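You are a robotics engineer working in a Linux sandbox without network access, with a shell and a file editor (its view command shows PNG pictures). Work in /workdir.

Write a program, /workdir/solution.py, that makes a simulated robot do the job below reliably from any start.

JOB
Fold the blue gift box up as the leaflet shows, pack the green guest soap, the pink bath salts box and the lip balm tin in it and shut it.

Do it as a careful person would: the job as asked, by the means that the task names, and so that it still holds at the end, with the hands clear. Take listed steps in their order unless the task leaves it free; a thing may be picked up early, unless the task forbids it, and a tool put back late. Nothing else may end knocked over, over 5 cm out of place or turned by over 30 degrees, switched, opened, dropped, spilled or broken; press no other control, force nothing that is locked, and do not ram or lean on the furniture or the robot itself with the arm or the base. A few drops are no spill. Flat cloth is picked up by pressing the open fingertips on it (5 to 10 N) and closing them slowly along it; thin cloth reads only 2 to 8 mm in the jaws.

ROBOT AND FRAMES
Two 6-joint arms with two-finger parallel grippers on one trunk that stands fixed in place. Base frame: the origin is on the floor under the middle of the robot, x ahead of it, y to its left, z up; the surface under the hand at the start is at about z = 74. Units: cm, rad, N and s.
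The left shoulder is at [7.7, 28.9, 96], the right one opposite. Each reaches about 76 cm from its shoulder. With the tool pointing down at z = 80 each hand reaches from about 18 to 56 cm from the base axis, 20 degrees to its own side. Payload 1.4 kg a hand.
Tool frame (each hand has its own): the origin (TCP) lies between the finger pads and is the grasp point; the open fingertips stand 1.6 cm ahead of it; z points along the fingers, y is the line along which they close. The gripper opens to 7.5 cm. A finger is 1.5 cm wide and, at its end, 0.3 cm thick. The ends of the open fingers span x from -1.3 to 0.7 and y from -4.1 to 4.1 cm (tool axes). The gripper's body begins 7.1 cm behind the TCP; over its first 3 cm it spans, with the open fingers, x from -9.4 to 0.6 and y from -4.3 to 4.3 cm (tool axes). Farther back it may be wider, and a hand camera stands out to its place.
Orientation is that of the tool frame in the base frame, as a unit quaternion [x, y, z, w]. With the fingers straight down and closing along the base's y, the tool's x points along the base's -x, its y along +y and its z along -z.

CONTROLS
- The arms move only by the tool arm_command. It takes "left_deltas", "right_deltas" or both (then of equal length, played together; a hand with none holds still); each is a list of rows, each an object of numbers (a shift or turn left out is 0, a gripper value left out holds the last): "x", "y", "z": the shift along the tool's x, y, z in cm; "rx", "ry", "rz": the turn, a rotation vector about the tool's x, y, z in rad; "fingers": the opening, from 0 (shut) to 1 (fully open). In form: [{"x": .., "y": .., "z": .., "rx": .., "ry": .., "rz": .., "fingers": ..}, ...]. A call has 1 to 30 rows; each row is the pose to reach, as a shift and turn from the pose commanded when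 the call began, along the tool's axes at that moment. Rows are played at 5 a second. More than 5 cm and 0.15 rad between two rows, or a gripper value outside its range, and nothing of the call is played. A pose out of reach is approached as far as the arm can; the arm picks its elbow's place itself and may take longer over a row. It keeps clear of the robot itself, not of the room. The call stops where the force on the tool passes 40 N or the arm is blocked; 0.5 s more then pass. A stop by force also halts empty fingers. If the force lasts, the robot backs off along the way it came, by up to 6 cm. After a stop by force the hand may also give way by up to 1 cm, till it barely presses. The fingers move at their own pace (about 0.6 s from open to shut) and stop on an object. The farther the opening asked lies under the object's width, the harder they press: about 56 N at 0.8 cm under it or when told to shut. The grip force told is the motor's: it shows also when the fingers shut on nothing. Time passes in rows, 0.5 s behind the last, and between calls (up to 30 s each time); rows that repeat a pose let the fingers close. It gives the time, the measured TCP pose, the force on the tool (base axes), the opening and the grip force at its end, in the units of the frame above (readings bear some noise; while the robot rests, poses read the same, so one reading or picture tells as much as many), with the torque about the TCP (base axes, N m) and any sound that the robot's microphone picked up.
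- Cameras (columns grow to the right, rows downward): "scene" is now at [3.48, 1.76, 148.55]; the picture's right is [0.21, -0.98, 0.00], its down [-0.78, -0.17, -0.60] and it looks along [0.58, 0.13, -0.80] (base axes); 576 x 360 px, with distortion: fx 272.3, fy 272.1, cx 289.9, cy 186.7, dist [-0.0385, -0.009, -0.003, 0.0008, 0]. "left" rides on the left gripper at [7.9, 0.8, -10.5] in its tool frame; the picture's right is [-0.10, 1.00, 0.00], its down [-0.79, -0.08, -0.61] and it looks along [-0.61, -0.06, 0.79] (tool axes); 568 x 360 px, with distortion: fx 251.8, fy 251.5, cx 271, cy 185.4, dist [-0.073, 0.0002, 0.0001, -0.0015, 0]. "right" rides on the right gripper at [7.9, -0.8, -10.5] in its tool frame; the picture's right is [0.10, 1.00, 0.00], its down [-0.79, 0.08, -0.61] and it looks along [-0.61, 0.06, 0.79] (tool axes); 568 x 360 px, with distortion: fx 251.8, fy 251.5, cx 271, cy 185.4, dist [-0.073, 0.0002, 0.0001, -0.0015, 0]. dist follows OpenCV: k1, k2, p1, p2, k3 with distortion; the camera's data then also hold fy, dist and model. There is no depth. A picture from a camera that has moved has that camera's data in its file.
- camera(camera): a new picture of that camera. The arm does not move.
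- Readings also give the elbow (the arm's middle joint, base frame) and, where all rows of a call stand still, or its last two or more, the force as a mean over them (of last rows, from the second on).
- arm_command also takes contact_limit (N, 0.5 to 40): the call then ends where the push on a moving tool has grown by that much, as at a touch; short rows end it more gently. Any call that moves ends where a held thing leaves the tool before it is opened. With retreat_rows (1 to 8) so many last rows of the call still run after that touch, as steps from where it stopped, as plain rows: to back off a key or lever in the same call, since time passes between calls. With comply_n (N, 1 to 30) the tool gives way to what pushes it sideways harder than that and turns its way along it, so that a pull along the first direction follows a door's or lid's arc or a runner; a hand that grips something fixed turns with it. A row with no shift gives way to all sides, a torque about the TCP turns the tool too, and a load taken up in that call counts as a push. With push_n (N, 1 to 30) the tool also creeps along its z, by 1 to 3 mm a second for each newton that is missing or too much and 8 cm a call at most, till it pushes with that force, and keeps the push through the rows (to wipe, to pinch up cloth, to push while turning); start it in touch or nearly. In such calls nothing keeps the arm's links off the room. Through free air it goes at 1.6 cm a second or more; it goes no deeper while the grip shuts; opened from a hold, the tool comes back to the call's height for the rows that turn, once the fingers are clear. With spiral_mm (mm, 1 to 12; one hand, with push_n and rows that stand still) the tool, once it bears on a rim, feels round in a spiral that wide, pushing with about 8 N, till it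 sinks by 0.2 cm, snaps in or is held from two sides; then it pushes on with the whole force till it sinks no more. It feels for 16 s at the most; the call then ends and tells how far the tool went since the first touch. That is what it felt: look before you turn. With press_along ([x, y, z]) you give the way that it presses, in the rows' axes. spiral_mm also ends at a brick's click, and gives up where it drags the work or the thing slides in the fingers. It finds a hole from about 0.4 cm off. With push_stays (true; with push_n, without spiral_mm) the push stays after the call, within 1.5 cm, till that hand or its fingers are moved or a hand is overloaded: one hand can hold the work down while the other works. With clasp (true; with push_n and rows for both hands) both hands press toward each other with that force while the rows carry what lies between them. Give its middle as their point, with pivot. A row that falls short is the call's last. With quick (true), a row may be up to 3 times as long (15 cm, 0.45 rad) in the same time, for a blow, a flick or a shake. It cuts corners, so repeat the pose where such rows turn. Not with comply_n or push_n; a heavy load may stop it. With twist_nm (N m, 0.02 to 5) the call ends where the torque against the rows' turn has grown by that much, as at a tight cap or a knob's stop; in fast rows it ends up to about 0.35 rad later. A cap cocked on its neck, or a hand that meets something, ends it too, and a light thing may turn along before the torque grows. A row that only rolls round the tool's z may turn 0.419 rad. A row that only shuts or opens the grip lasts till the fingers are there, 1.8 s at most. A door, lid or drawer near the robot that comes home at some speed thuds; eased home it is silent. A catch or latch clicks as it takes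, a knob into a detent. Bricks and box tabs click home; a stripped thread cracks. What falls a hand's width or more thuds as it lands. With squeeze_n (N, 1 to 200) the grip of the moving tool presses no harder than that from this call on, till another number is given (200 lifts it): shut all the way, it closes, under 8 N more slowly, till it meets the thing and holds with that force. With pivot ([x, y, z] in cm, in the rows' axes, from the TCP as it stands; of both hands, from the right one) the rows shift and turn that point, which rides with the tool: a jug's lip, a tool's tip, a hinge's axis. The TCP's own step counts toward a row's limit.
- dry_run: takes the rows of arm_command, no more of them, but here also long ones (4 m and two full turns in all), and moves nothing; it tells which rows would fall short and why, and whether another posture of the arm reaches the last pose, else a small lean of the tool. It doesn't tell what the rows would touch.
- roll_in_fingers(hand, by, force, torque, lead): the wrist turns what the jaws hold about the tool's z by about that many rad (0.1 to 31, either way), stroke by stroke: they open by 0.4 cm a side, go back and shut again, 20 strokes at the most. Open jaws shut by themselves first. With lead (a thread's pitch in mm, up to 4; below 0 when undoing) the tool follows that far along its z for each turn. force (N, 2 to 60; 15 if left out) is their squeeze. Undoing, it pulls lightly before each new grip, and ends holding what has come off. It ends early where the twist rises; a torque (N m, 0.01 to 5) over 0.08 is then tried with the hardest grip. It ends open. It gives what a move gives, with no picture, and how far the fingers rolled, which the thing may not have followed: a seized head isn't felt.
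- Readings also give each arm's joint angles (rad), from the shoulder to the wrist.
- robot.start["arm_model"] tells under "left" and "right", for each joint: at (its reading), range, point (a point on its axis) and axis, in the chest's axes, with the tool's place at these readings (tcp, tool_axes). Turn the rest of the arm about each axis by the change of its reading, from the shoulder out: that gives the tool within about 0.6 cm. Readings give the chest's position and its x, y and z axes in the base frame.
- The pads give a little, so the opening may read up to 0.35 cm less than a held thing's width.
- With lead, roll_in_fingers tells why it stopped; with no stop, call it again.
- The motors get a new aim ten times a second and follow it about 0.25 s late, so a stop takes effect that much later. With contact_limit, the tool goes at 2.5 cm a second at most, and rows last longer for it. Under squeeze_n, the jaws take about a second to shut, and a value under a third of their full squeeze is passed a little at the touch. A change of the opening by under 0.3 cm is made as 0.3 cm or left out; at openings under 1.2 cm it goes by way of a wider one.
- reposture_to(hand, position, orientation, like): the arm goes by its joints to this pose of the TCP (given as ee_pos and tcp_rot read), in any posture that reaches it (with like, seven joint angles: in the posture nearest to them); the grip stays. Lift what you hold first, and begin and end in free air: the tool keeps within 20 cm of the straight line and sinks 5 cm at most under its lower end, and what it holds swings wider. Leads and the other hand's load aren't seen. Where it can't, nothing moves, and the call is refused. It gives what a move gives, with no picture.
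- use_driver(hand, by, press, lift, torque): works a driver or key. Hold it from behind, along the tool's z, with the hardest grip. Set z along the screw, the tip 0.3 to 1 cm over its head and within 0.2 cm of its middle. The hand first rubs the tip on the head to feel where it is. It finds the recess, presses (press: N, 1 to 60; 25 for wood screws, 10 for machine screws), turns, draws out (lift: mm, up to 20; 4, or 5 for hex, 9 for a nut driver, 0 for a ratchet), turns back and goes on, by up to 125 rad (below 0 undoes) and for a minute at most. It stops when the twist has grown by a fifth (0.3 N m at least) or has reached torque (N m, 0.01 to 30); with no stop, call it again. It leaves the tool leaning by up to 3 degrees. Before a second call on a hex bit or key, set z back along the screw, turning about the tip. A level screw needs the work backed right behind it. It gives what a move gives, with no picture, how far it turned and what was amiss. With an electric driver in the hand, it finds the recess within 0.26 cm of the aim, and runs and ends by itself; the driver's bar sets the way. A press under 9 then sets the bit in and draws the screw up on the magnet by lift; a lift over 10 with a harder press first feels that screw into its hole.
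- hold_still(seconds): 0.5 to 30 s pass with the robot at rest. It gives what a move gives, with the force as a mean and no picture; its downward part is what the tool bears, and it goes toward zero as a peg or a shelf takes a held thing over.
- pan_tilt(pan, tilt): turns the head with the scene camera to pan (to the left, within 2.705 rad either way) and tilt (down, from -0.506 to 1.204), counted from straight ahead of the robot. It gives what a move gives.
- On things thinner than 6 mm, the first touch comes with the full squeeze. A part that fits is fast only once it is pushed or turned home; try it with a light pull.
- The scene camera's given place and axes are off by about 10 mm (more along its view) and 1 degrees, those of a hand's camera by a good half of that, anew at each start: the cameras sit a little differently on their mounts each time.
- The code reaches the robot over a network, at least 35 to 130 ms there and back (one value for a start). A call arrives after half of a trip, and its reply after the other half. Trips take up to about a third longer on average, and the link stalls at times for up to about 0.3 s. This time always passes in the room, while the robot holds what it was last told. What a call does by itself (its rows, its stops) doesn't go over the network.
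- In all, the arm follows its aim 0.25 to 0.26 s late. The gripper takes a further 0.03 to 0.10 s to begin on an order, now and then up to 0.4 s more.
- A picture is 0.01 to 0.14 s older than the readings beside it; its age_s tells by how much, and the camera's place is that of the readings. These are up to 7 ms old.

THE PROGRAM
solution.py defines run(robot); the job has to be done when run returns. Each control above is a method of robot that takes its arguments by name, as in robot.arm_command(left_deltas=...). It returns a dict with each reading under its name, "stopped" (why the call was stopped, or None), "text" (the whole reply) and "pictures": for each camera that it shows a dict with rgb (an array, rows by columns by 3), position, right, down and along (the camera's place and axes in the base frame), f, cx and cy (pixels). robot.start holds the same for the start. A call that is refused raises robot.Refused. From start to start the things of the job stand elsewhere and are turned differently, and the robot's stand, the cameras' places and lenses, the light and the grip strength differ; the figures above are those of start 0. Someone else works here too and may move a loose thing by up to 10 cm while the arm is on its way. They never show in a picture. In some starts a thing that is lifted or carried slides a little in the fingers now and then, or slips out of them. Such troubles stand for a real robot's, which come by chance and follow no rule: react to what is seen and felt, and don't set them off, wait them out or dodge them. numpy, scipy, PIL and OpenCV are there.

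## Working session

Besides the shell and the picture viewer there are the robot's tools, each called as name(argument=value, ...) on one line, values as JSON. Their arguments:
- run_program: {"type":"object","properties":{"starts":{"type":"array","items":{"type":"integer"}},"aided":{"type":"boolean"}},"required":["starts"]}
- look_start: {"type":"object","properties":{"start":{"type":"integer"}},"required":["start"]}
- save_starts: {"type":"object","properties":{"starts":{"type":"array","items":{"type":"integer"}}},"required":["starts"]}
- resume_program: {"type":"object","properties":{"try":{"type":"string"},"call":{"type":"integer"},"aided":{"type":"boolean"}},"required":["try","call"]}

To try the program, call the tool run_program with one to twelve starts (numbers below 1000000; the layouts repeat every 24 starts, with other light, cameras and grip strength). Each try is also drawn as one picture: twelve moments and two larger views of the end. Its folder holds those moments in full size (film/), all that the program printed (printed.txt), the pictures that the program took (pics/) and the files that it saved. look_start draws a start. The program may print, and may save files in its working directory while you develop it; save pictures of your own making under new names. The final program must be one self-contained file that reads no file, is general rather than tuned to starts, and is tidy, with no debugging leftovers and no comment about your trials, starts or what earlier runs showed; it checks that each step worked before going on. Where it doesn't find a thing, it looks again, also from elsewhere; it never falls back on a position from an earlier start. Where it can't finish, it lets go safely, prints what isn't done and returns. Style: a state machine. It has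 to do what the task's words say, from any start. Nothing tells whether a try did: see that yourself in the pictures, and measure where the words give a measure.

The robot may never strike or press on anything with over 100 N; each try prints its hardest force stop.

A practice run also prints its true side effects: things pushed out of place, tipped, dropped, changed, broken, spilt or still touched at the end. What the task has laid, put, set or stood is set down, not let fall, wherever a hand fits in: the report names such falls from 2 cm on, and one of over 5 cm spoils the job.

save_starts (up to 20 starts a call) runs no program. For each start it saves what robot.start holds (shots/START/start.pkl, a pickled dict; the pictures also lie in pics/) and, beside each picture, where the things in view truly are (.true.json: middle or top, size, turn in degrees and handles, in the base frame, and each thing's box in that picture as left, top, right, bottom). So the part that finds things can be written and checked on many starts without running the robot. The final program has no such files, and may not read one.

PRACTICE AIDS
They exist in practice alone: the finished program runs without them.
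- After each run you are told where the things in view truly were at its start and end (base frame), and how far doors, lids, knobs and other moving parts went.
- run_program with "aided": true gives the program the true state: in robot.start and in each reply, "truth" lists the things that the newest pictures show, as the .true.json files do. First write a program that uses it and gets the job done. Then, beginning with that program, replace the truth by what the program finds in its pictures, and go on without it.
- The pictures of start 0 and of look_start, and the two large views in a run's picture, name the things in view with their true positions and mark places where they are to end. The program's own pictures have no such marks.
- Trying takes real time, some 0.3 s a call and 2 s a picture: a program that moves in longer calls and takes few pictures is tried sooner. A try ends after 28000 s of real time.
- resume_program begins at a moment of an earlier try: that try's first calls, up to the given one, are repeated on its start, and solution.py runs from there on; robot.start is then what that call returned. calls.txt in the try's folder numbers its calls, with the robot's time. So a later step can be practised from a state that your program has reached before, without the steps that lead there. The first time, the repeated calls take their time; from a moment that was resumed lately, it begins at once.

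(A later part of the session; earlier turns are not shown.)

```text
truly, parts that move: blue gift box right front ear turns from 90 (shut) to 0 (open) degrees: -0 at the start, -27.3 to 140.5 on the way, 89.5 at the end; blue gift box front wall turns from 90 (shut) to 0 (open) degrees: 0 at the start, 0 to 146.2 on the way, 89.2 at the end; blue gift box right inner wall turns from 90 (shut) to 0 (open) degrees: 0 at the start, -0.1 to 111.1 on the way, 97 at the end; blue gift box right outer wall turns from 90 (shut) to 0 (open) degrees: -0 at the start, -0 to 90.6 on the way, 89.6 at the end; blue gift box right wall top turns from 90 (shut) to 0 (open) degrees: 0 at the start, -0.1 to 156.8 on the way, 83.1 at the end; blue gift box left front ear turns from 90 (shut) to 0 (open) degrees: -0 at the start, -27.3 to 140.5 on the way, 89.5 at the end; blue gift box right back ear turns from 90 (shut) to 0 (open) degrees: 0 at the start, -0.1 to 161 on the way, 89.5 at the end; blue gift box back wall turns from 90 (shut) to 0 (open) degrees: -0 at the start, -0.3 to 92.3 on the way, 91.2 at the end
The box is folded, packed and shut.

start 184: the program ran to its end; ended at 1142 s after 597 calls; force stops 0; side effects: none; picture: runs/098_start184/film.png
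truly, at the start (base frame, cm): blue gift box middle [39.6, 23.4, 74.1], turned -70.0 degrees; green guest soap middle [47.0, -25.7, 75.4], turned -144.0 degrees; blue gift box inside top [39.9, 23.5, 74.3], turned -70.0 degrees; pink bath salts box middle [42.4, -19.4, 75.4], turned -144.0 degrees; lip balm tin middle [37.8, -13.0, 75.3], turned -144.0 degrees; wooden gift tray middle [42.4, -19.4, 74.5], turned -144.0 degrees; blue gift box front wall middle [31.1, 20.3, 74.1], turned to 0.0 degrees (shut 90.0, open 0.0); blue gift box right front ear middle [35.4, 8.9, 74.1], turned to -0.0 degrees (shut 90.0, open 0.0); blue gift box left front ear middle [27.0, 31.7, 74.1], turned to -0.0 degrees (shut 90.0, open 0.0); blue gift box right outer wall middle [44.1, 11.2, 74.1], turned to -0.0 degrees (shut 90.0, open 0.0); blue gift box right wall top middle [45.3, 7.9, 74.1], turned to 0.0 degrees (shut 90.0, open 0.0); blue gift box left outer wall middle [35.0, 35.6, 74.1], turned to -0.0 degrees (shut 90.0, open 0.0); blue gift box right inner wall middle [46.5, 4.7, 74.1], turned to 0.0 degrees (shut 90.0, open 0.0); blue gift box back wall middle [48.1, 26.5, 74.1], turned to -0.0 degrees (shut 90.0, open 0.0); blue gift box left wall top middle [33.8, 38.8, 74.1], turned to 0.0 degrees (shut 90.0, open 0.0); blue gift box right back ear middle [52.1, 15.1, 74.1], turned to 0.0 degrees (shut 90.0, open 0.0)
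truly, at the end (base frame, cm): blue gift box middle [39.5, 9.6, 74.1], turned -84.0 degrees; blue gift box left wall top middle [38.4, 19.0, 80.5], turned to 83.9 degrees (shut 90.0, open 0.0); blue gift box left front ear middle [35.1, 18.6, 77.2], turned to 89.5 degrees (shut 90.0, open 0.0); blue gift box left outer wall middle [38.4, 19.4, 77.3], turned to 89.6 degrees (shut 90.0, open 0.0); blue gift box left inner wall middle [38.5, 18.6, 77.4], turned to 95.4 degrees (shut 90.0, open 0.0); blue gift box left lid wing middle [38.6, 18.3, 77.9], turned to 89.1 degrees (shut 90.0, open 0.0); blue gift box left back ear middle [41.6, 19.4, 77.1], turned to 89.5 degrees (shut 90.0, open 0.0); wooden gift tray middle [42.4, -19.4, 74.5], turned -144.0 degrees; blue gift box lid middle [39.5, 9.6, 80.2], turned to 91.1 degrees (shut 90.0, open 0.0); blue gift box front wall middle [33.6, 8.9, 77.3], turned to 89.2 degrees (shut 90.0, open 0.0); blue gift box tuck flap middle [33.9, 8.9, 77.2], turned to 88.5 degrees (shut 90.0, open 0.0); blue gift box back wall middle [45.3, 10.2, 77.3], turned to 91.2 degrees (shut 90.0, open 0.0); blue gift box right wall top middle [40.6, 0.1, 80.5], turned to 83.5 degrees (shut 90.0, open 0.0); blue gift box right outer wall middle [40.6, -0.2, 77.3], turned to 89.6 degrees (shut 90.0, open 0.0); blue gift box right inner wall middle [40.5, 0.5, 77.4], turned to 95.8 degrees (shut 90.0, open 0.0); blue gift box right lid wing middle [40.5, 0.9, 77.9], turned to 90.6 degrees (shut 90.0, open 0.0)
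truly, parts that move: blue gift box front wall turns from 90 (shut) to 0 (open) degrees: 0 at the start, 0 to 147.5 on the way, 89.2 at the end; blue gift box right front ear turns from 90 (shut) to 0 (open) degrees: -0 at the start, -30 to 140.9 on the way, 89.5 at the end; blue gift box left front ear turns from 90 (shut) to 0 (open) degrees: -0 at the start, -30 to 140.4 on the way, 89.5 at the end; blue gift box right outer wall turns from 90 (shut) to 0 (open) degrees: -0 at the start, -0.1 to 90.5 on the way, 89.6 at the end; blue gift box right wall top turns from 90 (shut) to 0 (open) degrees: 0 at the start, 0 to 157.1 on the way, 83.5 at the end; blue gift box left outer wall turns from 90 (shut) to 0 (open) degrees: -0 at the start, -0.1 to 90.4 on the way, 89.6 at the end; blue gift box right inner wall turns from 90 (shut) to 0 (open) degrees: 0 at the start, 0 to 108 on the way, 95.8 at the end; blue gift box back wall turns from 90 (shut) to 0 (open) degrees: -0 at the start, -0 to 92.3 on the way, 91.2 at the end
stopped in row 9 (right hand): the arm was blocked (hand on something outside); the commanded pose is now the measured one
stopped in row 9 (right hand): the arm was blocked (hand on something outside); the commanded pose is now the measured one
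inspect: the lid has not stayed shut
The box is folded, packed and shut.

start 186: the program ran to its end; ended at 1005 s after 546 calls; force stops 0; side effects: none; picture: runs/098_start186/film.png
truly, at the start (base frame, cm): blue gift box middle [44.7, 11.4, 74.1], turned -132.0 degrees; green guest soap middle [37.9, -22.7, 75.4], turned 48.0 degrees; blue gift box inside top [45.0, 11.2, 74.3], turned -132.0 degrees; pink bath salts box middle [43.7, -27.9, 75.4], turned 48.0 degrees; lip balm tin middle [49.6, -33.0, 75.3], turned 48.0 degrees; blue gift box right front ear middle [30.0, 8.3, 74.1], turned to -0.0 degrees (shut 90.0, open 0.0); blue gift box right wall top middle [33.8, -0.9, 74.1], turned to 0.0 degrees (shut 90.0, open 0.0); blue gift box right inner wall middle [31.5, -3.5, 74.1], turned to 0.0 degrees (shut 90.0, open 0.0); blue gift box right outer wall middle [36.1, 1.7, 74.1], turned to -0.0 degrees (shut 90.0, open 0.0); blue gift box front wall middle [38.0, 17.4, 74.1], turned to 0.0 degrees (shut 90.0, open 0.0); blue gift box right back ear middle [43.3, -3.6, 74.1], turned to 0.0 degrees (shut 90.0, open 0.0); wooden gift tray middle [43.7, -27.9, 74.5], turned 48.0 degrees; blue gift box back wall middle [51.5, 5.4, 74.1], turned to -0.0 degrees (shut 90.0, open 0.0); blue gift box right lid wing middle [50.9, -8.8, 74.1], turned to 0.0 degrees (shut 90.0, open 0.0); blue gift box left front ear middle [46.1, 26.4, 74.1], turned to -0.0 degrees (shut 90.0, open 0.0); blue gift box left outer wall middle [53.4, 21.1, 74.1], turned to -0.0 degrees (shut 90.0, open 0.0)
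truly, at the end (base frame, cm): blue gift box middle [39.4, 10.3, 74.1], turned -87.0 degrees; blue gift box left wall top middle [39.0, 19.8, 80.5], turned to 81.9 degrees (shut 90.0, open 0.0); blue gift box left front ear middle [35.7, 19.7, 77.2], turned to 89.5 degrees (shut 90.0, open 0.0); wooden gift tray middle [43.7, -27.9, 74.5], turned 48.0 degrees; blue gift box left outer wall middle [39.0, 20.2, 77.3], turned to 89.6 degrees (shut 90.0, open 0.0); blue gift box left inner wall middle [39.0, 19.5, 77.4], turned to 97.4 degrees (shut 90.0, open 0.0); blue gift box left lid wing middle [39.1, 19.1, 77.9], turned to 89.1 degrees (shut 90.0, open 0.0); blue gift box left back ear middle [42.2, 20.0, 77.1], turned to 89.5 degrees (shut 90.0, open 0.0); blue gift box front wall middle [33.5, 10.1, 77.3], turned to 89.2 degrees (shut 90.0, open 0.0); blue gift box tuck flap middle [33.8, 10.1, 77.2], turned to 88.5 degrees (shut 90.0, open 0.0); blue gift box lid middle [39.4, 10.3, 80.2], turned to 91.1 degrees (shut 90.0, open 0.0); blue gift box back wall middle [45.2, 10.6, 77.3], turned to 91.2 degrees (shut 90.0, open 0.0); blue gift box right wall top middle [39.8, 0.8, 80.5], turned to 83.9 degrees (shut 90.0, open 0.0); blue gift box right outer wall middle [39.9, 0.5, 77.3], turned to 89.6 degrees (shut 90.0, open 0.0); blue gift box right inner wall middle [39.8, 1.2, 77.4], turned to 95.4 degrees (shut 90.0, open 0.0); blue gift box right lid wing middle [39.9, 1.6, 77.9], turned to 89.1 degrees (shut 90.0, open 0.0)
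truly, parts that move: blue gift box right front ear turns from 90 (shut) to 0 (open) degrees: -0 at the start, -26.6 to 139.9 on the way, 89.5 at the end; blue gift box right wall top turns from 90 (shut) to 0 (open) degrees: 0 at the start, 0 to 156.8 on the way, 83.9 at the end; blue gift box right inner wall turns from 90 (shut) to 0 (open) degrees: 0 at the start, -0.1 to 110.6 on the way, 95.4 at the end; blue gift box right outer wall turns from 90 (shut) to 0 (open) degrees: -0 at the start, -0.1 to 90.6 on the way, 89.6 at the end; blue gift box front wall turns from 90 (shut) to 0 (open) degrees: 0 at the start, 0 to 145.9 on the way, 89.2 at the end; blue gift box right back ear turns from 90 (shut) to 0 (open) degrees: 0 at the start, -0.1 to 161.4 on the way, 89.5 at the end; blue gift box back wall turns from 90 (shut) to 0 (open) degrees: -0 at the start, -0.1 to 92.3 on the way, 91.2 at the end; blue gift box right lid wing turns from 90 (shut) to 0 (open) degrees: 0 at the start, -3.7 to 172 on the way, 89.1 at the end
The box is folded, packed and shut.

start 187: the program ran to its end; ended at 1084 s after 580 calls; force stops 0; side effects: none; picture: runs/098_start187/film.png
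truly, at the start (base frame, cm): blue gift box middle [49.3, 20.6, 74.1], turned -91.0 degrees; green guest soap middle [61.4, -6.7, 75.4], turned -2.0 degrees; blue gift box inside top [49.7, 20.6, 74.3], turned -91.0 degrees; pink bath salts box middle [61.2, -14.5, 75.4], turned -2.0 degrees; lip balm tin middle [60.9, -22.3, 75.3], turned -2.0 degrees; blue gift box right inner wall middle [48.9, 0.7, 74.1], turned to 0.0 degrees (shut 90.0, open 0.0); blue gift box right front ear middle [40.2, 8.7, 74.1], turned to -0.0 degrees (shut 90.0, open 0.0); blue gift box front wall middle [40.3, 20.8, 74.1], turned to 0.0 degrees (shut 90.0, open 0.0); blue gift box right wall top middle [49.0, 4.1, 74.1], turned to 0.0 degrees (shut 90.0, open 0.0); blue gift box right outer wall middle [49.1, 7.6, 74.1], turned to -0.0 degrees (shut 90.0, open 0.0); blue gift box left front ear middle [40.7, 32.9, 74.1], turned to -0.0 degrees (shut 90.0, open 0.0); wooden gift tray middle [61.2, -14.5, 74.5], turned -2.0 degrees; blue gift box left outer wall middle [49.6, 33.6, 74.1], turned to -0.0 degrees (shut 90.0, open 0.0); blue gift box right back ear middle [58.0, 8.3, 74.1], turned to 0.0 degrees (shut 90.0, open 0.0); blue gift box back wall middle [58.4, 20.4, 74.1], turned to -0.0 degrees (shut 90.0, open 0.0); blue gift box left wall top middle [49.7, 37.1, 74.1], turned to 0.0 degrees (shut 90.0, open 0.0)
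truly, at the end (base frame, cm): blue gift box middle [40.9, 10.8, 74.1], turned -88.0 degrees; green guest soap middle [41.5, 16.4, 75.3], turned 2.0 degrees; blue gift box left wall top middle [40.5, 20.3, 80.5], turned to 83.0 degrees (shut 90.0, open 0.0); blue gift box left front ear middle [37.2, 20.2, 77.2], turned to 89.5 degrees (shut 90.0, open 0.0); blue gift box left outer wall middle [40.5, 20.7, 77.3], turned to 89.6 degrees (shut 90.0, open 0.0); blue gift box left inner wall middle [40.5, 19.9, 77.4], turned to 96.3 degrees (shut 90.0, open 0.0); blue gift box left lid wing middle [40.6, 19.5, 77.9], turned to 89.5 degrees (shut 90.0, open 0.0); blue gift box left back ear middle [43.7, 20.4, 77.1], turned to 89.5 degrees (shut 90.0, open 0.0); blue gift box front wall middle [34.9, 10.6, 77.3], turned to 89.2 degrees (shut 90.0, open 0.0); blue gift box tuck flap middle [35.2, 10.6, 77.2], turned to 88.5 degrees (shut 90.0, open 0.0); blue gift box lid middle [40.9, 10.8, 80.2], turned to 91.1 degrees (shut 90.0, open 0.0); blue gift box back wall middle [46.7, 11.0, 77.3], turned to 91.2 degrees (shut 90.0, open 0.0); blue gift box right wall top middle [41.2, 1.3, 80.5], turned to 84.4 degrees (shut 90.0, open 0.0); blue gift box right outer wall middle [41.2, 1.0, 77.3], turned to 89.6 degrees (shut 90.0, open 0.0); blue gift box right inner wall middle [41.2, 1.7, 77.4], turned to 94.9 degrees (shut 90.0, open 0.0); blue gift box right lid wing middle [41.3, 2.1, 77.9], turned to 90.5 degrees (shut 90.0, open 0.0)
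truly, parts that move: blue gift box right inner wall turns from 90 (shut) to 0 (open) degrees: 0 at the start, -0.1 to 108.7 on the way, 94.9 at the end; blue gift box right front ear turns from 90 (shut) to 0 (open) degrees: -0 at the start, -22.5 to 140 on the way, 89.5 at the end; blue gift box front wall turns from 90 (shut) to 0 (open) degrees: 0 at the start, 0 to 144.5 on the way, 89.2 at the end; blue gift box right wall top turns from 90 (shut) to 0 (open) degrees: 0 at the start, 0 to 156.8 on the way, 84.4 at the end; blue gift box right outer wall turns from 90 (shut) to 0 (open) degrees: -0 at the start, -0 to 90.6 on the way, 89.6 at the end; blue gift box left front ear turns from 90 (shut) to 0 (open) degrees: -0 at the start, -22.5 to 140.2 on the way, 89.5 at the end; blue gift box left outer wall turns from 90 (shut) to 0 (open) degrees: -0 at the start, -0 to 90.4 on the way, 89.6 at the end; blue gift box right back ear turns from 90 (shut) to 0 (open) degrees: 0 at the start, 0 to 163.1 on the way, 89.5 at the end
stopped in row 9 (right hand): the arm was blocked (hand on something outside); the commanded pose is now the measured one
stopped in row 9 (right hand): the arm was blocked (hand on something outside); the commanded pose is now the measured one
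put the gift in: the fingers do not hold the salts
pick a gift: the fingers do not hold the tin
The box is folded, packed and shut.

start 190: the program ran to its end; ended at 1018 s after 521 calls; force stops 0; side effects: none; picture: runs/098_start190/film.png
truly, at the start (base frame, cm): blue gift box middle [45.1, 26.3, 74.1], turned -83.0 degrees; green guest soap middle [53.8, -16.9, 75.4], turned -71.0 degrees; blue gift box inside top [45.5, 26.3, 74.3], turned -83.0 degrees; pink bath salts box middle [46.5, -19.5, 75.4], turned -71.0 degrees; lip balm tin middle [39.1, -22.1, 75.3], turned -71.0 degrees; blue gift box right front ear middle [37.8, 13.1, 74.1], turned to -0.0 degrees (shut 90.0, open 0.0); blue gift box front wall middle [36.2, 25.2, 74.1], turned to 0.0 degrees (shut 90.0, open 0.0); blue gift box right outer wall middle [46.7, 13.4, 74.1], turned to -0.0 degrees (shut 90.0, open 0.0); blue gift box right wall top middle [47.2, 9.9, 74.1], turned to 0.0 degrees (shut 90.0, open 0.0); blue gift box right inner wall middle [47.6, 6.5, 74.1], turned to 0.0 degrees (shut 90.0, open 0.0); wooden gift tray middle [46.5, -19.5, 74.5], turned -71.0 degrees; blue gift box left front ear middle [34.8, 37.2, 74.1], turned to -0.0 degrees (shut 90.0, open 0.0); blue gift box right back ear middle [55.5, 15.3, 74.1], turned to 0.0 degrees (shut 90.0, open 0.0); blue gift box back wall middle [54.1, 27.4, 74.1], turned to -0.0 degrees (shut 90.0, open 0.0); blue gift box left outer wall middle [43.5, 39.2, 74.1], turned to -0.0 degrees (shut 90.0, open 0.0); blue gift box left wall top middle [43.1, 42.6, 74.1], turned to 0.0 degrees (shut 90.0, open 0.0)
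truly, at the end (base frame, cm): blue gift box middle [38.9, 10.9, 74.1], turned -87.0 degrees; blue gift box left wall top middle [38.4, 20.4, 80.5], turned to 83.9 degrees (shut 90.0, open 0.0); blue gift box left front ear middle [35.1, 20.3, 77.2], turned to 89.5 degrees (shut 90.0, open 0.0); blue gift box left outer wall middle [38.4, 20.8, 77.3], turned to 89.6 degrees (shut 90.0, open 0.0); blue gift box left inner wall middle [38.4, 20.1, 77.4], turned to 95.4 degrees (shut 90.0, open 0.0); blue gift box left lid wing middle [38.5, 19.6, 77.9], turned to 90.5 degrees (shut 90.0, open 0.0); blue gift box left back ear middle [41.6, 20.6, 77.1], turned to 89.5 degrees (shut 90.0, open 0.0); wooden gift tray middle [46.5, -19.5, 74.5], turned -71.0 degrees; blue gift box front wall middle [33.0, 10.6, 77.3], turned to 89.2 degrees (shut 90.0, open 0.0); blue gift box tuck flap middle [33.3, 10.6, 77.2], turned to 88.5 degrees (shut 90.0, open 0.0); blue gift box lid middle [39.0, 10.9, 80.2], turned to 91.1 degrees (shut 90.0, open 0.0); blue gift box back wall middle [44.8, 11.3, 77.3], turned to 91.2 degrees (shut 90.0, open 0.0); blue gift box right wall top middle [39.5, 1.4, 80.5], turned to 85.3 degrees (shut 90.0, open 0.0); blue gift box right front ear middle [36.2, 1.3, 77.2], turned to 89.5 degrees (shut 90.0, open 0.0); blue gift box right outer wall middle [39.5, 1.1, 77.3], turned to 89.6 degrees (shut 90.0, open 0.0); blue gift box right lid wing middle [39.5, 2.3, 77.9], turned to 90.2 degrees (shut 90.0, open 0.0)
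truly, parts that move: blue gift box right front ear turns from 90 (shut) to 0 (open) degrees: -0 at the start, -23.5 to 140.6 on the way, 89.5 at the end; blue gift box front wall turns from 90 (shut) to 0 (open) degrees: 0 at the start, 0 to 144.8 on the way, 89.2 at the end; blue gift box right outer wall turns from 90 (shut) to 0 (open) degrees: -0 at the start, -0.1 to 90.6 on the way, 89.6 at the end; blue gift box right wall top turns from 90 (shut) to 0 (open) degrees: 0 at the start, 0 to 157 on the way, 85.3 at the end; blue gift box right inner wall turns from 90 (shut) to 0 (open) degrees: 0 at the start, 0 to 108.7 on the way, 94.7 at the end; blue gift box left front ear turns from 90 (shut) to 0 (open) degrees: -0 at the start, -23.5 to 139.4 on the way, 89.5 at the end; blue gift box right back ear turns from 90 (shut) to 0 (open) degrees: 0 at the start, 0 to 162.3 on the way, 89.5 at the end; blue gift box back wall turns from 90 (shut) to 0 (open) degrees: -0 at the start, -0.9 to 92.3 on the way, 91.2 at the end
The box is folded, packed and shut.
```

```bash
cd /workdir && cat src/g_job.py
```

```text
# ---------------------------------------------------------------- the job

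PARKED = {'left': Aim(vec(24, 40, 98), attitude(180), 0), 'right': Aim(vec(24, -34, 98), attitude(180), 0)}
# The hand's attitude (camera heading, nod, tilt) and the camera's distance for the looks that calibrate an arm.
CALIBRATION_LOOKS = ((-125, 5, -28, 30), (-90, 18, -25, 29), (-85, -8, -8, 29), (-55, 22, 8, 31), (-35, -10, -22, 29),
                     (-5, 24, -18, 32), (5, -8, 5, 30), (30, 12, 22, 30))
HEAD = .2, 1.1  # pan and tilt
GIFT_WIDTH = {'soap': 4.5, 'salts': 4.0, 'tin': 4.25}
SLOTS = (-5.1, -14), (0, 0), (5.1, 14)  # X of a gift's place, and the hand's tilt that keeps it off the wall there
# On the tuck flap's way in: the lid's and the flap's angle, the push back and down, and the play between the fingers.
TUCKING = ((35, 76, .3, 1, 1), (44, 84, .8, 1.5, .5), (49, 95, 2, 2, .2), (52, 106, 3, 2, 0), (53, 114, 3.7, 2, 0),
           (55, 117, 4, 2.5, 0), (61, 117, 4, 3, 0), (67, 116, 3.7, 3, 0), (72, 112, 3, 3, 0))
HAND_CAMERA, HAND_CAMERA_ALONG = vec(7.9, -.8, -10.5), vec(-.61, .06, .79)


def on_lid(lid, tuck, along, x=0.0, off=0.0):
    """The point so far along the tuck flap and off its middle plane, with lid and flap at these angles."""
    return vec(x, 5.8, 6.44) + turn(EX, lid) @ (11.49 * EZ + turn(EX, tuck) @ (along * EZ + off * EY))


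class Job:
    def __init__(self, robot):
        self.robot, self.arms = robot, Arms(robot)
        self.box = Box(45, 14, 0)
        self.correction = {camera: np.zeros(6) for camera in ('scene', 'left', 'right')}
        self.edge = self.room = self.carried = self.emptied = None
        self.friction = .36  # of the card on the table
        self.packed = []

    # ------------------------------------------------------------ shared moves and looks

    def pair(self, side):
        """The hand of this side and its helper."""
        return Worker(self.arms, self.box, HAND[side], side), Worker(self.arms, self.box, HAND[-side], side)

    def worker(self, side):
        return self.pair(side)[0]

    def park(self, *sides):
        for side in sides:
            self.worker(side).rise(14)
        self.arms.move({HAND[side]: [PARKED[HAND[side]]] for side in sides})

    def view(self, camera='scene'):
        view = View(self.robot.camera(camera=camera)['pictures'][camera], self.correction[camera])
        if camera in HAND.values():
            (read, read_axes), (true, true_axes) = self.arms.reading(camera), self.arms.pose(camera)
            spin = true_axes @ read_axes.T
            view.pose = true + spin @ (view.pose[0] - read), spin @ view.pose[1]
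            view.hide_fingers()
        return view

    def views(self):
        """Pictures from the head: straight at the work first, then from turns to both sides."""
        yield self.view()
        for pan in (-.4, .7):
            self.robot.pan_tilt(pan=pan, tilt=HEAD[1])
            view = self.view()
            self.robot.pan_tilt(pan=HEAD[0], tilt=HEAD[1])
            yield view

    def see(self, folds=(), turns=range(-30, 31, 6)):
        """Looks where the box is now, with these creases expected to have changed."""
        for view in self.views():
            box = view.find_box(self.box.folded(dict(folds)), turns)
            if box:
                vars(self.box).update(vars(box))
                return view
        raise Failed('the box is not in sight')

    def see_fold(self, name, expected, least):
        """Checks by sight that a crease stays folded by at least so much."""
        view = self.see({name: expected})
        self.box.folds.update(view.folds_of(self.box, {name: range(0, expected + 21, 4)}))
        note('fold', name, self.box.folds[name])
        check(self.fold(name) >= least, f'the {name} has not stayed up')

    def fold(self, name):
        return self.box.folds.get(name, 0)

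    def hold(self, side, spot, axes, force):
        """The helper of this side holds the card down at the spot; looks where the card then lies."""
        work, helper = self.pair(side)
        if work.where()[2] < 2:
            work.stand_by()
        helper.hold_down(spot, axes, force)
        self.see()
        check(helper.is_at((*spot, 0), 2.5) and helper.where()[2] < 1.2, 'the card is not under the hand that holds it down')

    def hold_floor(self, side):
        if not self.pair(side)[1].is_at((-4.5, 2.5, 0), 3):
            self.hold(side, (-5, 2), attitude(-90, 5, 25), 23)

    # ------------------------------------------------------------ getting ready

    def survey(self):
        self.park(LEFT, RIGHT)
        self.robot.pan_tilt(pan=HEAD[0], tilt=HEAD[1])
        view = self.see(turns=range(0, 360, 6))
        self.edge = view.table_edge()
        self.room = view.room(self.edge)

    def place_blank(self):
        """Slides the flat blank to where both hands reach all of it."""
        station = best_station(self.room, footprint_of(self.box), np.clip(self.edge + 11.5, 38.5, 46), (38, 10))
        note('station', self.edge, station.x, station.y)
        for _ in range(16):
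            stroke = next_stroke(self.room, self.edge, self.box, station)
            if stroke is None:
                return
            before = self.box.rim()
            self.slide_blank(*stroke)
            wanted = np.abs(self.box.rim() - before).mean()
            self.park(LEFT, RIGHT)
            self.see()
            if np.abs(self.box.rim() - before).mean() < .4 * wanted:
                self.friction = min(.7, self.friction + .08)
        raise Failed('the blank does not slide to its place')

    def slide_blank(self, shift, spin, press=10):
        """Presses both hands' fingertips on the blank and carries it along; it slips a little under them.
        Of a blank with raised walls they take the floor."""
        middle = self.box.point(*BLANK_MIDDLE)[:2]
        poses = [blank_at(middle + part * shift, self.box.yaw + part * spin) for part in np.linspace(0, 1.2, 7)]
        down, along, up = {}, {}, {}
        for side, hand in HAND.items():
            work = Worker(self.arms, Box(0, 0, 0), hand, RIGHT)
            spot = (5.5 * side, 2.5) if self.box.folds else press_spot(poses, side, self.edge)
            track = np.array([pose.point(*spot, CARD) - TABLE * EZ for pose in poses])
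            axes = attitude(180, 5, -25 * side) if self.box.folds else attitude(bearing(SHOULDER[hand] - track[3]), 12)
            axes = work.reaching(axes, track[0], track[-1], most=30)
            ways = np.gradient(track, axis=0)
            rubs = self.friction * press * ways / np.maximum(np.linalg.norm(ways, axis=1, keepdims=True), .03)
            down[hand] = [work.aim(track[0] + height * EZ, axes) for height in (11 if self.box.folds else 8, 1.5)]
            along[hand] = [work.aim(track[0], axes), work.aim(track[0], axes, force=-press * EZ)]
            up[hand] = [work.aim(point, axes, force=rub - press * EZ) for point, rub in zip(track, rubs)]
            up[hand] += [up[hand][-1]] * 2 + [work.aim(track[-1] + height * EZ, axes) for height in (0, 2)]
        note('slide', shift, spin)
        self.arms.move(down)
        self.arms.move(along, 1.2)
        self.arms.move(up, 2.5)
        self.box = poses[-2].folded(self.box.folds)

    def calibrate_arms(self):
        """Looks at the flat blank with both hands' cameras, which tells how far off the arms' readings are."""
        sightings = []
        for side, hand in HAND.items():
            work, count = self.worker(side), len(sightings)
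            for *lean, distance in CALIBRATION_LOOKS:
                axes = attitude(*lean)
                aims = (work.aim(vec(x, 8 - x, 0) - distance * axes @ HAND_CAMERA_ALONG, axes, tip=HAND_CAMERA)
                        for x in (4, 7, 10, 13))
                aim = next((aim for aim in aims if within_reach(hand, *aim[:2])), None)
                if not aim:
                    continue
                work.go(aim)
                view, (place, axes) = self.view(hand), self.arms.reading(hand)
                if view.find_camera(self.box):
                    frame = self.box.axes.T
                    mount = axes.T @ (view.given[0] - place), axes.T @ view.given[1]
                    seen = frame @ (view.pose[0] - self.box.origin), frame @ view.pose[1]
                    sightings.append((hand, joints_for(hand, place, axes), mount, seen))
            self.park(side)
            note('looks', hand, len(sightings) - count)
            check(len(sightings) >= count + 4, f'the {hand} camera did not make out the blank')
        before = self.box.folded({})
        self.see()
        check(np.hypot(self.box.x - before.x, self.box.y - before.y) < .5, 'the blank was moved')
        self.arms.zero, corrections, self.box = calibrate(sightings)
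        for hand in HAND.values():
            self.arms.start_anew(hand, 0)
            self.arms.anchor(hand)
        view = self.view()
        check(view.fit_camera(self.box, (12, 6, 3, 2)) > 200, 'the head camera does not agree with the hands')
        place, axes = view.given
        corrections['scene'] = np.r_[axes.T @ (view.pose[0] - place), np.degrees(spin_between(axes, view.pose[1]))]
        self.correction = corrections
        self.edge += self.box.x - before.x
        self.room = view.room(self.edge)
        note('calibrated', self.box, *(np.degrees(z).round(1) for z in self.arms.zero.values()))

    # ------------------------------------------------------------ forming the tray of the box

    def back_ear(self, side):
        work, name = self.worker(side), HAND[side] + ' back ear'
        self.hold_floor(side)
        if self.fold(name) < 12:
            work.lift_edge((9.5, 8.4), 5.5, attitude(-90, 20, -15), 40)
        work.fold_over((9.5, 8.4), (1, 0), 5.5, attitude(-90, 20, -20), 157, 2.2, 4, back=70, dwell=10)
        work.stand_by()
        self.see_fold(name, 90, 68)

    def tip_floor(self):
        """Creases the front wall by holding it down and tipping the rest up by an ear, so that its edge comes off the table."""
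        if self.fold('front') > 25:
            return
        work, helper = self.pair(LEFT)
        helper.rise(6)
        check(self.box.point(0, -8)[0] > self.edge + 1.5, 'the front wall lies over the edge of the table')
        self.hold(LEFT, (-2, -8), attitude(180, 20, -10), 25)
        hinge, grip = vec(0, -5.9, .15), vec(9.7, 8.5, 3.4)
        axes = work.reaching(attitude(-90, 25), grip, tip=TCP)

        def aim(angle, gap=0.0, up=0.0):
            spin = turn(EX, angle)
            return work.aim(hinge + spin @ (grip - hinge) + up * EZ, spin @ axes, gap, tip=TCP,
                            force=spin @ EZ * np.clip(angle / 10 - 1, 0, 3))

        work.go(aim(0, 4.5, 6))
        work.go(aim(0, 4.5), step=2)
        work.go(aim(0), aim(0))
        note('pinched', work.gap)
        work.check_pinch('back ear')
        work.go(*map(aim, range(5, 46, 5)), step=1.5)
        note('tipped')
        work.go(*map(aim, range(40, 19, -5)), step=1.5)
        helper.rise(6)
        work.go(*map(aim, range(15, -1, -5)), step=1.5)
        work.go(aim(0, 4), step=1.5)
        work.stand_by()
        self.box.folds['front'] = 16

    def front_wall(self):
        work = self.worker(LEFT)
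        self.hold(LEFT, (-4, 3), attitude(-90, 0, 35), 25)
        self.see_fold('front', round(self.fold('front')), 8)
        x, y, _ = self.box.point(-4, -13.4) - SHOULDER['left']  # the hand has to keep off the robot's chest and shoulder
        tilt = min(np.interp(x, (16, 19), (0, 15)), np.interp(np.hypot(x, y), (20, 24), (7, 15)))
        work.fold_over((4, -5.9), (0, -1), 6, attitude(0, 20, tilt), 152, 5.3, 4.5, back=70, dwell=20, last=7.5)
        work.stand_by()
        self.see_fold('front', 92, 60)

    def draw_in(self):
        """With raised walls the blank needs less room, and may fit at a handier place."""
        station = best_station(self.room, footprint_of(self.box), max(self.edge + 8, 38), (38, 10))
        shift, spin = vec(station.x - self.box.x, station.y - self.box.y), wrap(SQUARE - self.box.yaw)
        note('draw in', shift, spin)
        if shift.min() < -2.5 or abs(spin) > 8:
            for side in HAND:
                self.worker(side).stand_by()
            self.slide_blank(shift, spin)
            for side in HAND:
                self.worker(side).stand_by()
            self.see()

    def front_ear(self, side):
        work, lean = self.worker(side), turn(EX, 7)
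        self.hold_floor(side)

        def aim(angle, gap=0.0, up=0.0, twist=None):
            axes = lean @ attitude(180 + (angle if twist is None else twist), 15)
            return work.aim(vec(9.5, -5.9, .15) + lean @ turn(EZ, angle) @ vec(3.6, 0, 4.4) + up * EZ, axes, gap, tip=TCP)

        work.go(aim(5, 5.5, 6, 32))
        work.go(aim(5, 5.5, 0, 32), step=2)
        work.go(aim(12, 2, 0, 32), aim(32), aim(32), step=1)
        note('ear pinched', work.gap)
        work.check_pinch('front ear')
        work.go(*map(aim, range(40, 146, 10)), step=1.5)
        self.arms.wait(10)
        note('ear held', work.gap)
        work.check_pinch('front ear')
        work.go(*map(aim, range(135, 84, -10)), step=1.5)
        lean = turn(EX, -1)
        work.go(aim(85), step=1)
        work.go(aim(85, 3), aim(85, 3, 6), step=2)
        work.stand_by()
        self.see_fold(HAND[side] + ' front ear', 86, 50)

    def inner_wall(self, side):
        work, name = self.worker(side), HAND[side] + ' inner wall'
        self.hold_floor(side)
        if self.fold(name) < 12:
            work.lift_edge((16.5, 0), 6.4, attitude(-90, 10, -15), 58)
        work.fold_over((16.5, 0), (1, 0), 6.4, attitude(-90, 10, -20), 170, 3, 4.2, back=80, dwell=15)
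        work.stand_by()
        self.box.folds[HAND[side] + ' wall top'] = 40
        self.see_fold(name, 55, 25)

    def back_wall(self):
        """Raises the back wall by its left ear, in strokes, and keeps hold of it."""
        work = self.worker(LEFT)
        self.hold(LEFT, (-4, -2), attitude(-90, 15, 12), 20)
        hinge, grip = vec(0, 5.9, .15), vec(9.6, 4.0, 3.1)

        def aim(angle, lag, gap=0.0, up=0.0, down=0.0):
            return work.aim(hinge + turn(EX, angle) @ grip + up * EZ, attitude(-90, angle - lag), gap, tip=TCP,
                            force=-down * EZ, at=(5, 2, 0))

        start = self.fold('back')
        work.go(aim(start, min(45, start + 4), 4.5, 7))
        for top in (58, 85, 100)[min(2, int(start / 20)):]:
            lag = np.interp(start, (0, 26, 41), (4, 32, 45))
            work.go(aim(start, lag, 4, 3.5))
            work.go(aim(start, lag, 4), step=2)
            work.go(aim(start, lag), aim(start, lag))
            note('pinched', work.gap)
            work.check_pinch('back ear')
            work.go(*(aim(a, lag) for a in np.linspace(start, top, 12)), step=1.5)
            note('raised')
            work.check_pinch('back ear')
            if top < 90:
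                self.arms.wait(10)
< truncated lines 305-403 >
...work.go(Aim(place, axes, 0))
        work.go(Aim(station.origin + spin @ (place - self.box.origin), spin @ axes, 0), step=1)
        work.let_go(15)
        self.box = station.folded(self.box.folds)
        self.park(LEFT, RIGHT)
        self.see()
        check(np.linalg.norm(self.box.origin - station.origin) < 3, 'the box has not come to its place')

    # ------------------------------------------------------------ packing

    def grasp_for(self, name, gift):
        """The nod and the poses, for looking and for gripping, of the handiest grasp that is within reach; else None."""
        home = bearing(SHOULDER['right'][:2] - gift.place)
        headings = [home] if name == 'tin' else sorted((gift.heading, gift.heading + 180), key=lambda h: abs(wrap(h - home)))
        for tilt, nod, heading in product((0, 7, -7, 13, -13), (30, 36, 24, 42), headings):
            axes = attitude(heading, nod, tilt)
            grip = vec(*gift.place, TABLE + 2.3 + 2 * abs(axes[2, 1])) - .8 * axes[:, 2] * (1, 1, 0)
            look = grip - 9 * axes[:, 2] + 4 * EZ
            if all(within_reach('right', place, axes) for place in (grip, grip + 5 * EZ, look)):
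                return nod, Aim(look, axes, FULL_GAP), Aim(grip, axes, FULL_GAP)
        return None

    def find_gifts(self):
        """Where the gifts lie that are not yet in the box."""
        found = {}
        for view in self.views():
            found = {name: found.get(name) or view.gift(name) for name in GIFT_WIDTH if name not in self.packed}
            note('gifts', found)
            if all(found.values()):
                self.packed += [name for name, gift in found.items() if self.box.holds(gift.place)]
                return {name: gift for name, gift in found.items() if name not in self.packed}
        raise Failed('a gift is not in sight')

    def draw_nearer(self, gift):
        """Presses lightly on a gift that is too far to grip and slides it to where the last one was taken from."""
        work = Worker(self.arms, Box(0, 0, 0), 'right', RIGHT)
        home = bearing(SHOULDER['right'][:2] - gift.place)
        way = unit(home if self.emptied is None else bearing(self.emptied - gift.place))
        start = vec(*gift.place + .5 * way, 2.4)
        end = start + 8 * vec(*way, 0)
        leans = [attitude(home + 90, 0, tilt) for tilt in range(30, 63, 2)]
        axes = next((axes for axes in leans if within_reach('right', *work.aim(start + 3 * EZ, axes)[:2])), leans[-1])
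        work.go(work.aim(end + 8 * EZ, axes), work.aim(start + 3 * EZ, axes))
        work.go(work.aim(start, axes), work.aim(start, axes, force=-4 * EZ), step=1)
        work.go(work.aim(end, axes, force=vec(*1.5 * way, -4)), work.aim(end + 3 * EZ, axes), step=1.2)
        self.park(RIGHT)

    def pick(self):
        """Takes the next gift that is within reach and lifts it."""
        if self.holds_gift():
            return 'put the gift in'
        work = self.worker(RIGHT)
        for _ in range(4):
            self.see()
            gifts = self.find_gifts()
            if not gifts:
                return 'right wing'
            name = next((name for name in gifts if self.grasp_for(name, gifts[name])), None)
            if name:
                break
            self.draw_nearer(min(gifts.values(), key=lambda gift: np.linalg.norm(gift.place - SHOULDER['right'][:2])))
        check(name, 'a gift is out of reach')
        gift = gifts[name]
        for _ in range(3):
            look = self.grasp_for(name, gift)[1]
            work.go(look._replace(place=vec(*look.place[:2], TABLE + 18), gap=0), look)
            before, gift = gift, self.view('right').gift(name)
            note('closer', name, gift)
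            check(gift and self.grasp_for(name, gift), f'the {name} is not where it was')
            if np.linalg.norm(gift.place - before.place) < 2:
                break
        nod, _, grip = self.grasp_for(name, gift)
        work.go(grip._replace(place=grip.place + 4 * EZ))
        work.go(grip, step=2)
        work.go(grip._replace(gap=0), squeeze_n=20)
        self.carried, self.emptied = (name, nod, grip), gift.place
        note('gripped', work.gap, nod)
        self.check_carried()
        work.go(Aim(grip.place + 3 * EZ, grip.axes, 0), Aim(grip.place + 5 * EZ, grip.axes, 0), step=2)
        return 'put the gift in'

    def holds_gift(self):
        return bool(self.carried) and abs(self.arms.gap('right') - GIFT_WIDTH[self.carried[0]]) < .6

    def check_carried(self):
        check(self.holds_gift(), f'the fingers do not hold the {self.carried[0]}')

    def put(self):
        """Sets the gift down in the next free place, from left to right."""
        work, (name, nod, _) = self.worker(RIGHT), self.carried
        x, tilt = SLOTS[len(self.packed)]
        level, axes = attitude(-90, nod + 3), attitude(-90, nod, tilt)
        goal = vec(x, .3, 2.3 + 2.2 * abs(axes[2, 1]))
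        work.go(work.aim((max(24, work.where()[0]), -5, 8.5), level, tip=TCP))
        self.check_carried()
        self.see()
        above = work.aim((.6 * x, -1.5, 11.5), attitude(-90, nod + 3, tilt), tip=TCP)
        work.go(work.aim((16, -3, 11.5), level, tip=TCP), above)
        self.check_carried()
        work.go(work.aim(goal, axes, tip=TCP), step=1.5)
        self.check_carried()
        gap = work.gap + 1
        note('down', work.where(tip=TCP))
        check(work.is_at(goal, 1.5, TCP), f'the {name} does not get down to its place')
        work.go(work.aim(goal, axes, gap, tip=TCP))
        self.carried = None
        work.go(work.aim(goal + (-.1 * x, 0, 2), axes, gap, tip=TCP), above._replace(gap=gap), step=2, squeeze_n=200)
        work.go(work.aim((22, -5, 15), level, tip=TCP))
        self.park(RIGHT)
        gift = self.see().gift(name)
        note('put', name, gift and self.box.axes[:2, :2].T @ (gift.place - self.box.origin[:2]))
        check(not gift or self.box.holds(gift.place), f'the {name} has not stayed in the box')
        self.packed.append(name)
        return 'pick a gift'

    # ------------------------------------------------------------ shutting

    def clamp_front(self, side):
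        """This side's hand takes the box by its front wall."""
        work, grip, axes = self.worker(side), vec(6.2, -5.9, 5.2), attitude(0, 45)
        if work.is_at(grip, 2.5, TCP):
            return
        work.go(work.aim((16, -6, 14), axes, 5, tip=TCP), work.aim(grip + (1, 0, 6), axes, 4, tip=TCP))
        work.go(work.aim(grip, axes, 4, tip=TCP), step=2)
        work.go(work.aim(grip, axes, 0, tip=TCP))
        note('clamped', work.gap)
        work.check_pinch('front wall')
        work.press(work.aim(grip, axes, 0, tip=TCP, force=-12 * EZ, at=(5, -4, 0)))
        self.see()

    def wing(self, side):
        """Twists a wing of the upright lid inward, then squeezes it flat on the lid so that it springs back to square."""
        work, helper, name = self.worker(side), self.worker(-side), HAND[side] + ' wing'
        hinge, start = vec(8.68, 6.2, 13.5), self.fold(name)
        if start > 75:
            return

        def aim(angle, gap=0.0, back=0.0):
            axes = attitude(-angle, 44)
            return work.aim(hinge + 4 * vec(*unit(-angle), 0) - back * axes[:, 2], axes, gap, tip=TCP)

        def from_side(x, y, gap):
            return work.aim((x, y, 14.3), attitude(0, 48), gap)

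        self.clamp_front(-side)
        work.go(aim(start, 5, 7))
        work.go(aim(start, 5), step=2)
        work.go(aim(start), aim(start))
        note('wing pinched', work.gap)
        work.check_pinch('wing')
        work.go(*map(aim, np.arange(110, start, -5)[::-1]), step=1.5)
        self.arms.wait(8)
        note('twisted')
        work.go(*map(aim, range(105, 59, -5)), step=1.5)
        work.go(aim(60, 4), aim(60, 4, 7), step=2)
        work.go(from_side(15, 5.6, 4.4))
        work.go(from_side(5.5, 5.6, 4.4), step=1)
        work.go(from_side(5.5, 6, 0), step=1)
        thickness = work.gap
        note('squeezed', thickness)
        work.go(from_side(5.5, 5.6, 4.4), from_side(15, 5.6, 4.4), step=2)
        check(.45 < thickness < 1, 'the wing was not squeezed on the lid')
        self.box.folds[name] = 90
        if side == RIGHT:
            helper.let_go(15)
            helper.go(helper.aim((18, -3, 17), attitude(0, 40)))
            self.see()

    def tuck(self):
        """Bends the tuck flap forward and holds it so, till it keeps the bend."""
        work, start = self.worker(LEFT), self.fold('tuck') + 4
        if start > 54:
            return

        def aim(lid, hand, gap=0.0, back=0.0):
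            axes = turn(EX, hand) @ attitude(0, 30)
            return work.aim(on_lid(lid, hand - lid, 3.8, 3) - back * axes[:, 2], axes, gap, tip=TCP)

        def path(*keys):
            return [aim(*key) for a, b in zip(keys, keys[1:]) for key in np.linspace(a, b, 8)[1:]]

        self.clamp_front(RIGHT)
        work.go(work.aim((13, 4, 27), turn(EX, 15) @ attitude(0, 35), 5, tip=TCP), aim(-1, start + 8, 5, 4.5))
        work.go(aim(-1, start, 5), step=2)
        work.go(aim(-1, start), aim(-1, start))
        note('tuck pinched', work.gap)
        work.check_pinch('tuck flap')
        work.go(*path((-1, start), (-12, 60), (-30, 76)), step=1.5)
        self.arms.wait(30)
        note('tuck bent')
        work.check_pinch('tuck flap')
        work.go(*path((-30, 76), (3, 70)), step=1.5)
        work.go(aim(3, 70, 3), aim(3, 70, 3, 5), work.aim((12, 0, 25), turn(EX, 45) @ attitude(0, 40), 3), step=2)
        self.worker(RIGHT).let_go(15)
        self.park(RIGHT)
        self.see_fold('tuck', 59, 30)

    def lower_lid(self):
        """Pushes the lid part way down, so that it stays leaning forward."""
        work = self.worker(LEFT)

        def aim(lid, along, off=.15, down=0.0):
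            return work.aim(on_lid(lid, 0, along, 0, off), attitude(0, 42, np.interp(lid, (0, 50), (3, 20))), force=-down * EZ)

        work.go(work.aim((12, 3, 24), attitude(0, 45, 35)), work.aim((2, 8.5, 23), attitude(0, 42, 15)))
        work.go(aim(0, -1.5, 2), step=2)
        work.go(*(aim(lid, along, down=1) for lid, along in ((10, -2), (25, -2.7), (40, -3.3), (52, -3.8))), step=1)
        note('lid down', work.where())
        check(work.is_at(on_lid(52, 0, -3.8), 4), 'the lid does not give way')
        work.go(aim(20, -3, 1), aim(15, 4, 1), step=2)
        work.go(work.aim((8, 11, 20), attitude(0, 42)))
        self.see_fold('lid', 18, 8)

    def shut(self):
        """With the left fingers behind the box, the right hand bends the flap in and lowers the lid over it."""
        work, helper = self.worker(RIGHT), self.worker(LEFT)
        stop, behind = attitude(0, 42, -18), helper.aim((2, 11, 14), attitude(0, 42))
        helper.go(behind, helper.aim((0, 10, 4), stop))
        helper.go(helper.aim((-.5, 8.5, .8), stop), helper.aim((-.5, 6.4, .8), stop), step=1)
        helper.press(helper.aim((-.5, 6.4, .1), stop, force=-15 * EZ))
        note('stop', helper.where())
        self.box.x, self.box.y = self.box.point(0, helper.where()[1] - 6.1)[:2]

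        def straddle(lid, tuck, push, down, slack, shift=(0, 0)):
            """One finger's pad on the flap, the other one on the lid."""
            front, lean = on_lid(lid, tuck, 3.7, .5, .15), np.clip(lid + tuck / 2 - 90, -10, 32)
            normal = turn(EX, lid) @ EY
            gap = (on_lid(lid, 0, 0, .5, .15) - front) @ normal / (turn(EX, lean) @ EY @ normal)
            return work.aim(front + (0, *shift), attitude(0, 45, lean), min(FULL_GAP, gap + slack), 1, (0, push, -down))

        def press(y, z, lean, down):
            """The rear finger alone on the lid."""
            return work.aim((.5, y, z), attitude(0, 45, lean), 7, -1, -down * EZ)

        lid, tuck, shift = self.fold('lid'), self.fold('tuck'), np.zeros(2)
        work.go(work.aim((16, -2, 23), attitude(0, 40)))
        if lid < 64:
            work.go(straddle(lid + 4, tuck, 0, 0, 2.5, (-.5, 4)))
            work.go(straddle(lid + 4, tuck + 6, 0, .5, 2.5, (-.3, 0)), step=1)
            for least, tuck, push, down, slack in TUCKING:
                angle = max(least, min(lid, 54))
                work.go(straddle(angle, tuck, push, down, slack, shift), step=.7)
                miss = (on_lid(angle, tuck, 3.7, 0, .15) - work.where(work.gap, 1))[1:]
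                shift = np.clip(shift + .6 * miss * (tuck > 90), -1.5, 1.5)
                note('shut', angle, tuck, miss, work.where(work.gap, -1))
        else:
            work.go(press(-1.4, 13, 22, 0))
        work.go(press(-1.4, 8.6, 22, 4), step=.7)
        note('over', work.where(7, -1))
        work.go(press(-2.2, 7.5, 12, 4), press(-2.6, 6.5, 8, 10), step=.5)
        self.arms.wait(3)
        note('pressed', work.where(7, -1))
        work.go(press(-2.6, 6.5, 8, 0), press(-2.6, 8, 8, 0), step=.5)
        work.go(press(-1, 17, 10, 0), step=1.5)
        helper.go(helper.aim((-.5, 6.4, .5), stop), helper.aim((0, 9, 1), stop), behind, step=2)
        self.park(LEFT)

    def inspect(self):
        """Looks at the lid from the side."""
        work = self.worker(RIGHT)
        work.go(work.aim((20, -4, 22), attitude(0, 40)), work.aim((17, 0, 18.5), attitude(0, 42)))
        view = self.view('right')
        self.park(RIGHT)
        self.see({'lid': 90, 'tuck': 90})
        self.box.folds.update(view.folds_of(self.box, {'lid': range(0, 94, 3), 'tuck': range(40, 101, 6)}))
        note('lid', self.fold('lid'), self.fold('tuck'))
        check(self.fold('lid') > 82, 'the lid has not stayed shut')

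    # ------------------------------------------------------------ after a failure

    def get_clear(self):
        """Takes the hands off the card, the one that was at work first; a gift that is still held stays in the hand."""
        sides = sorted(HAND, key=lambda side: HAND[side] not in self.arms.busy)
        if self.holds_gift():
            self.worker(RIGHT).rise(12)
            sides.remove(RIGHT)
        else:
            self.carried = None
        for side in sides:
            self.worker(side).back_out()
        self.park(*sides)

    def recover(self, creases):
        """Gets clear and looks where the box is and how far these creases have got."""
        self.get_clear()
        view = self.view()
        for name in creases:
            self.box.folds.update(view.folds_of(self.box, {name: range(0, 111, 4)}))
        view = self.see(turns=range(0, 360, 6))
        for name in creases:
            self.box.folds.update(view.folds_of(self.box, {name: range(0, 111, 4)}))
        note('recovered', self.box, {name: self.fold(name) for name in creases})

    def give_up(self):
        """Sets a gift that is still held back where it lay, and gets clear."""
        if self.holds_gift():
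            work, grip = self.worker(RIGHT), self.carried[2]._replace(gap=0)
            work.rise(12)
            work.go(grip._replace(place=grip.place + 10 * EZ), grip, step=2)
            self.carried = None
        self.get_clear()
```

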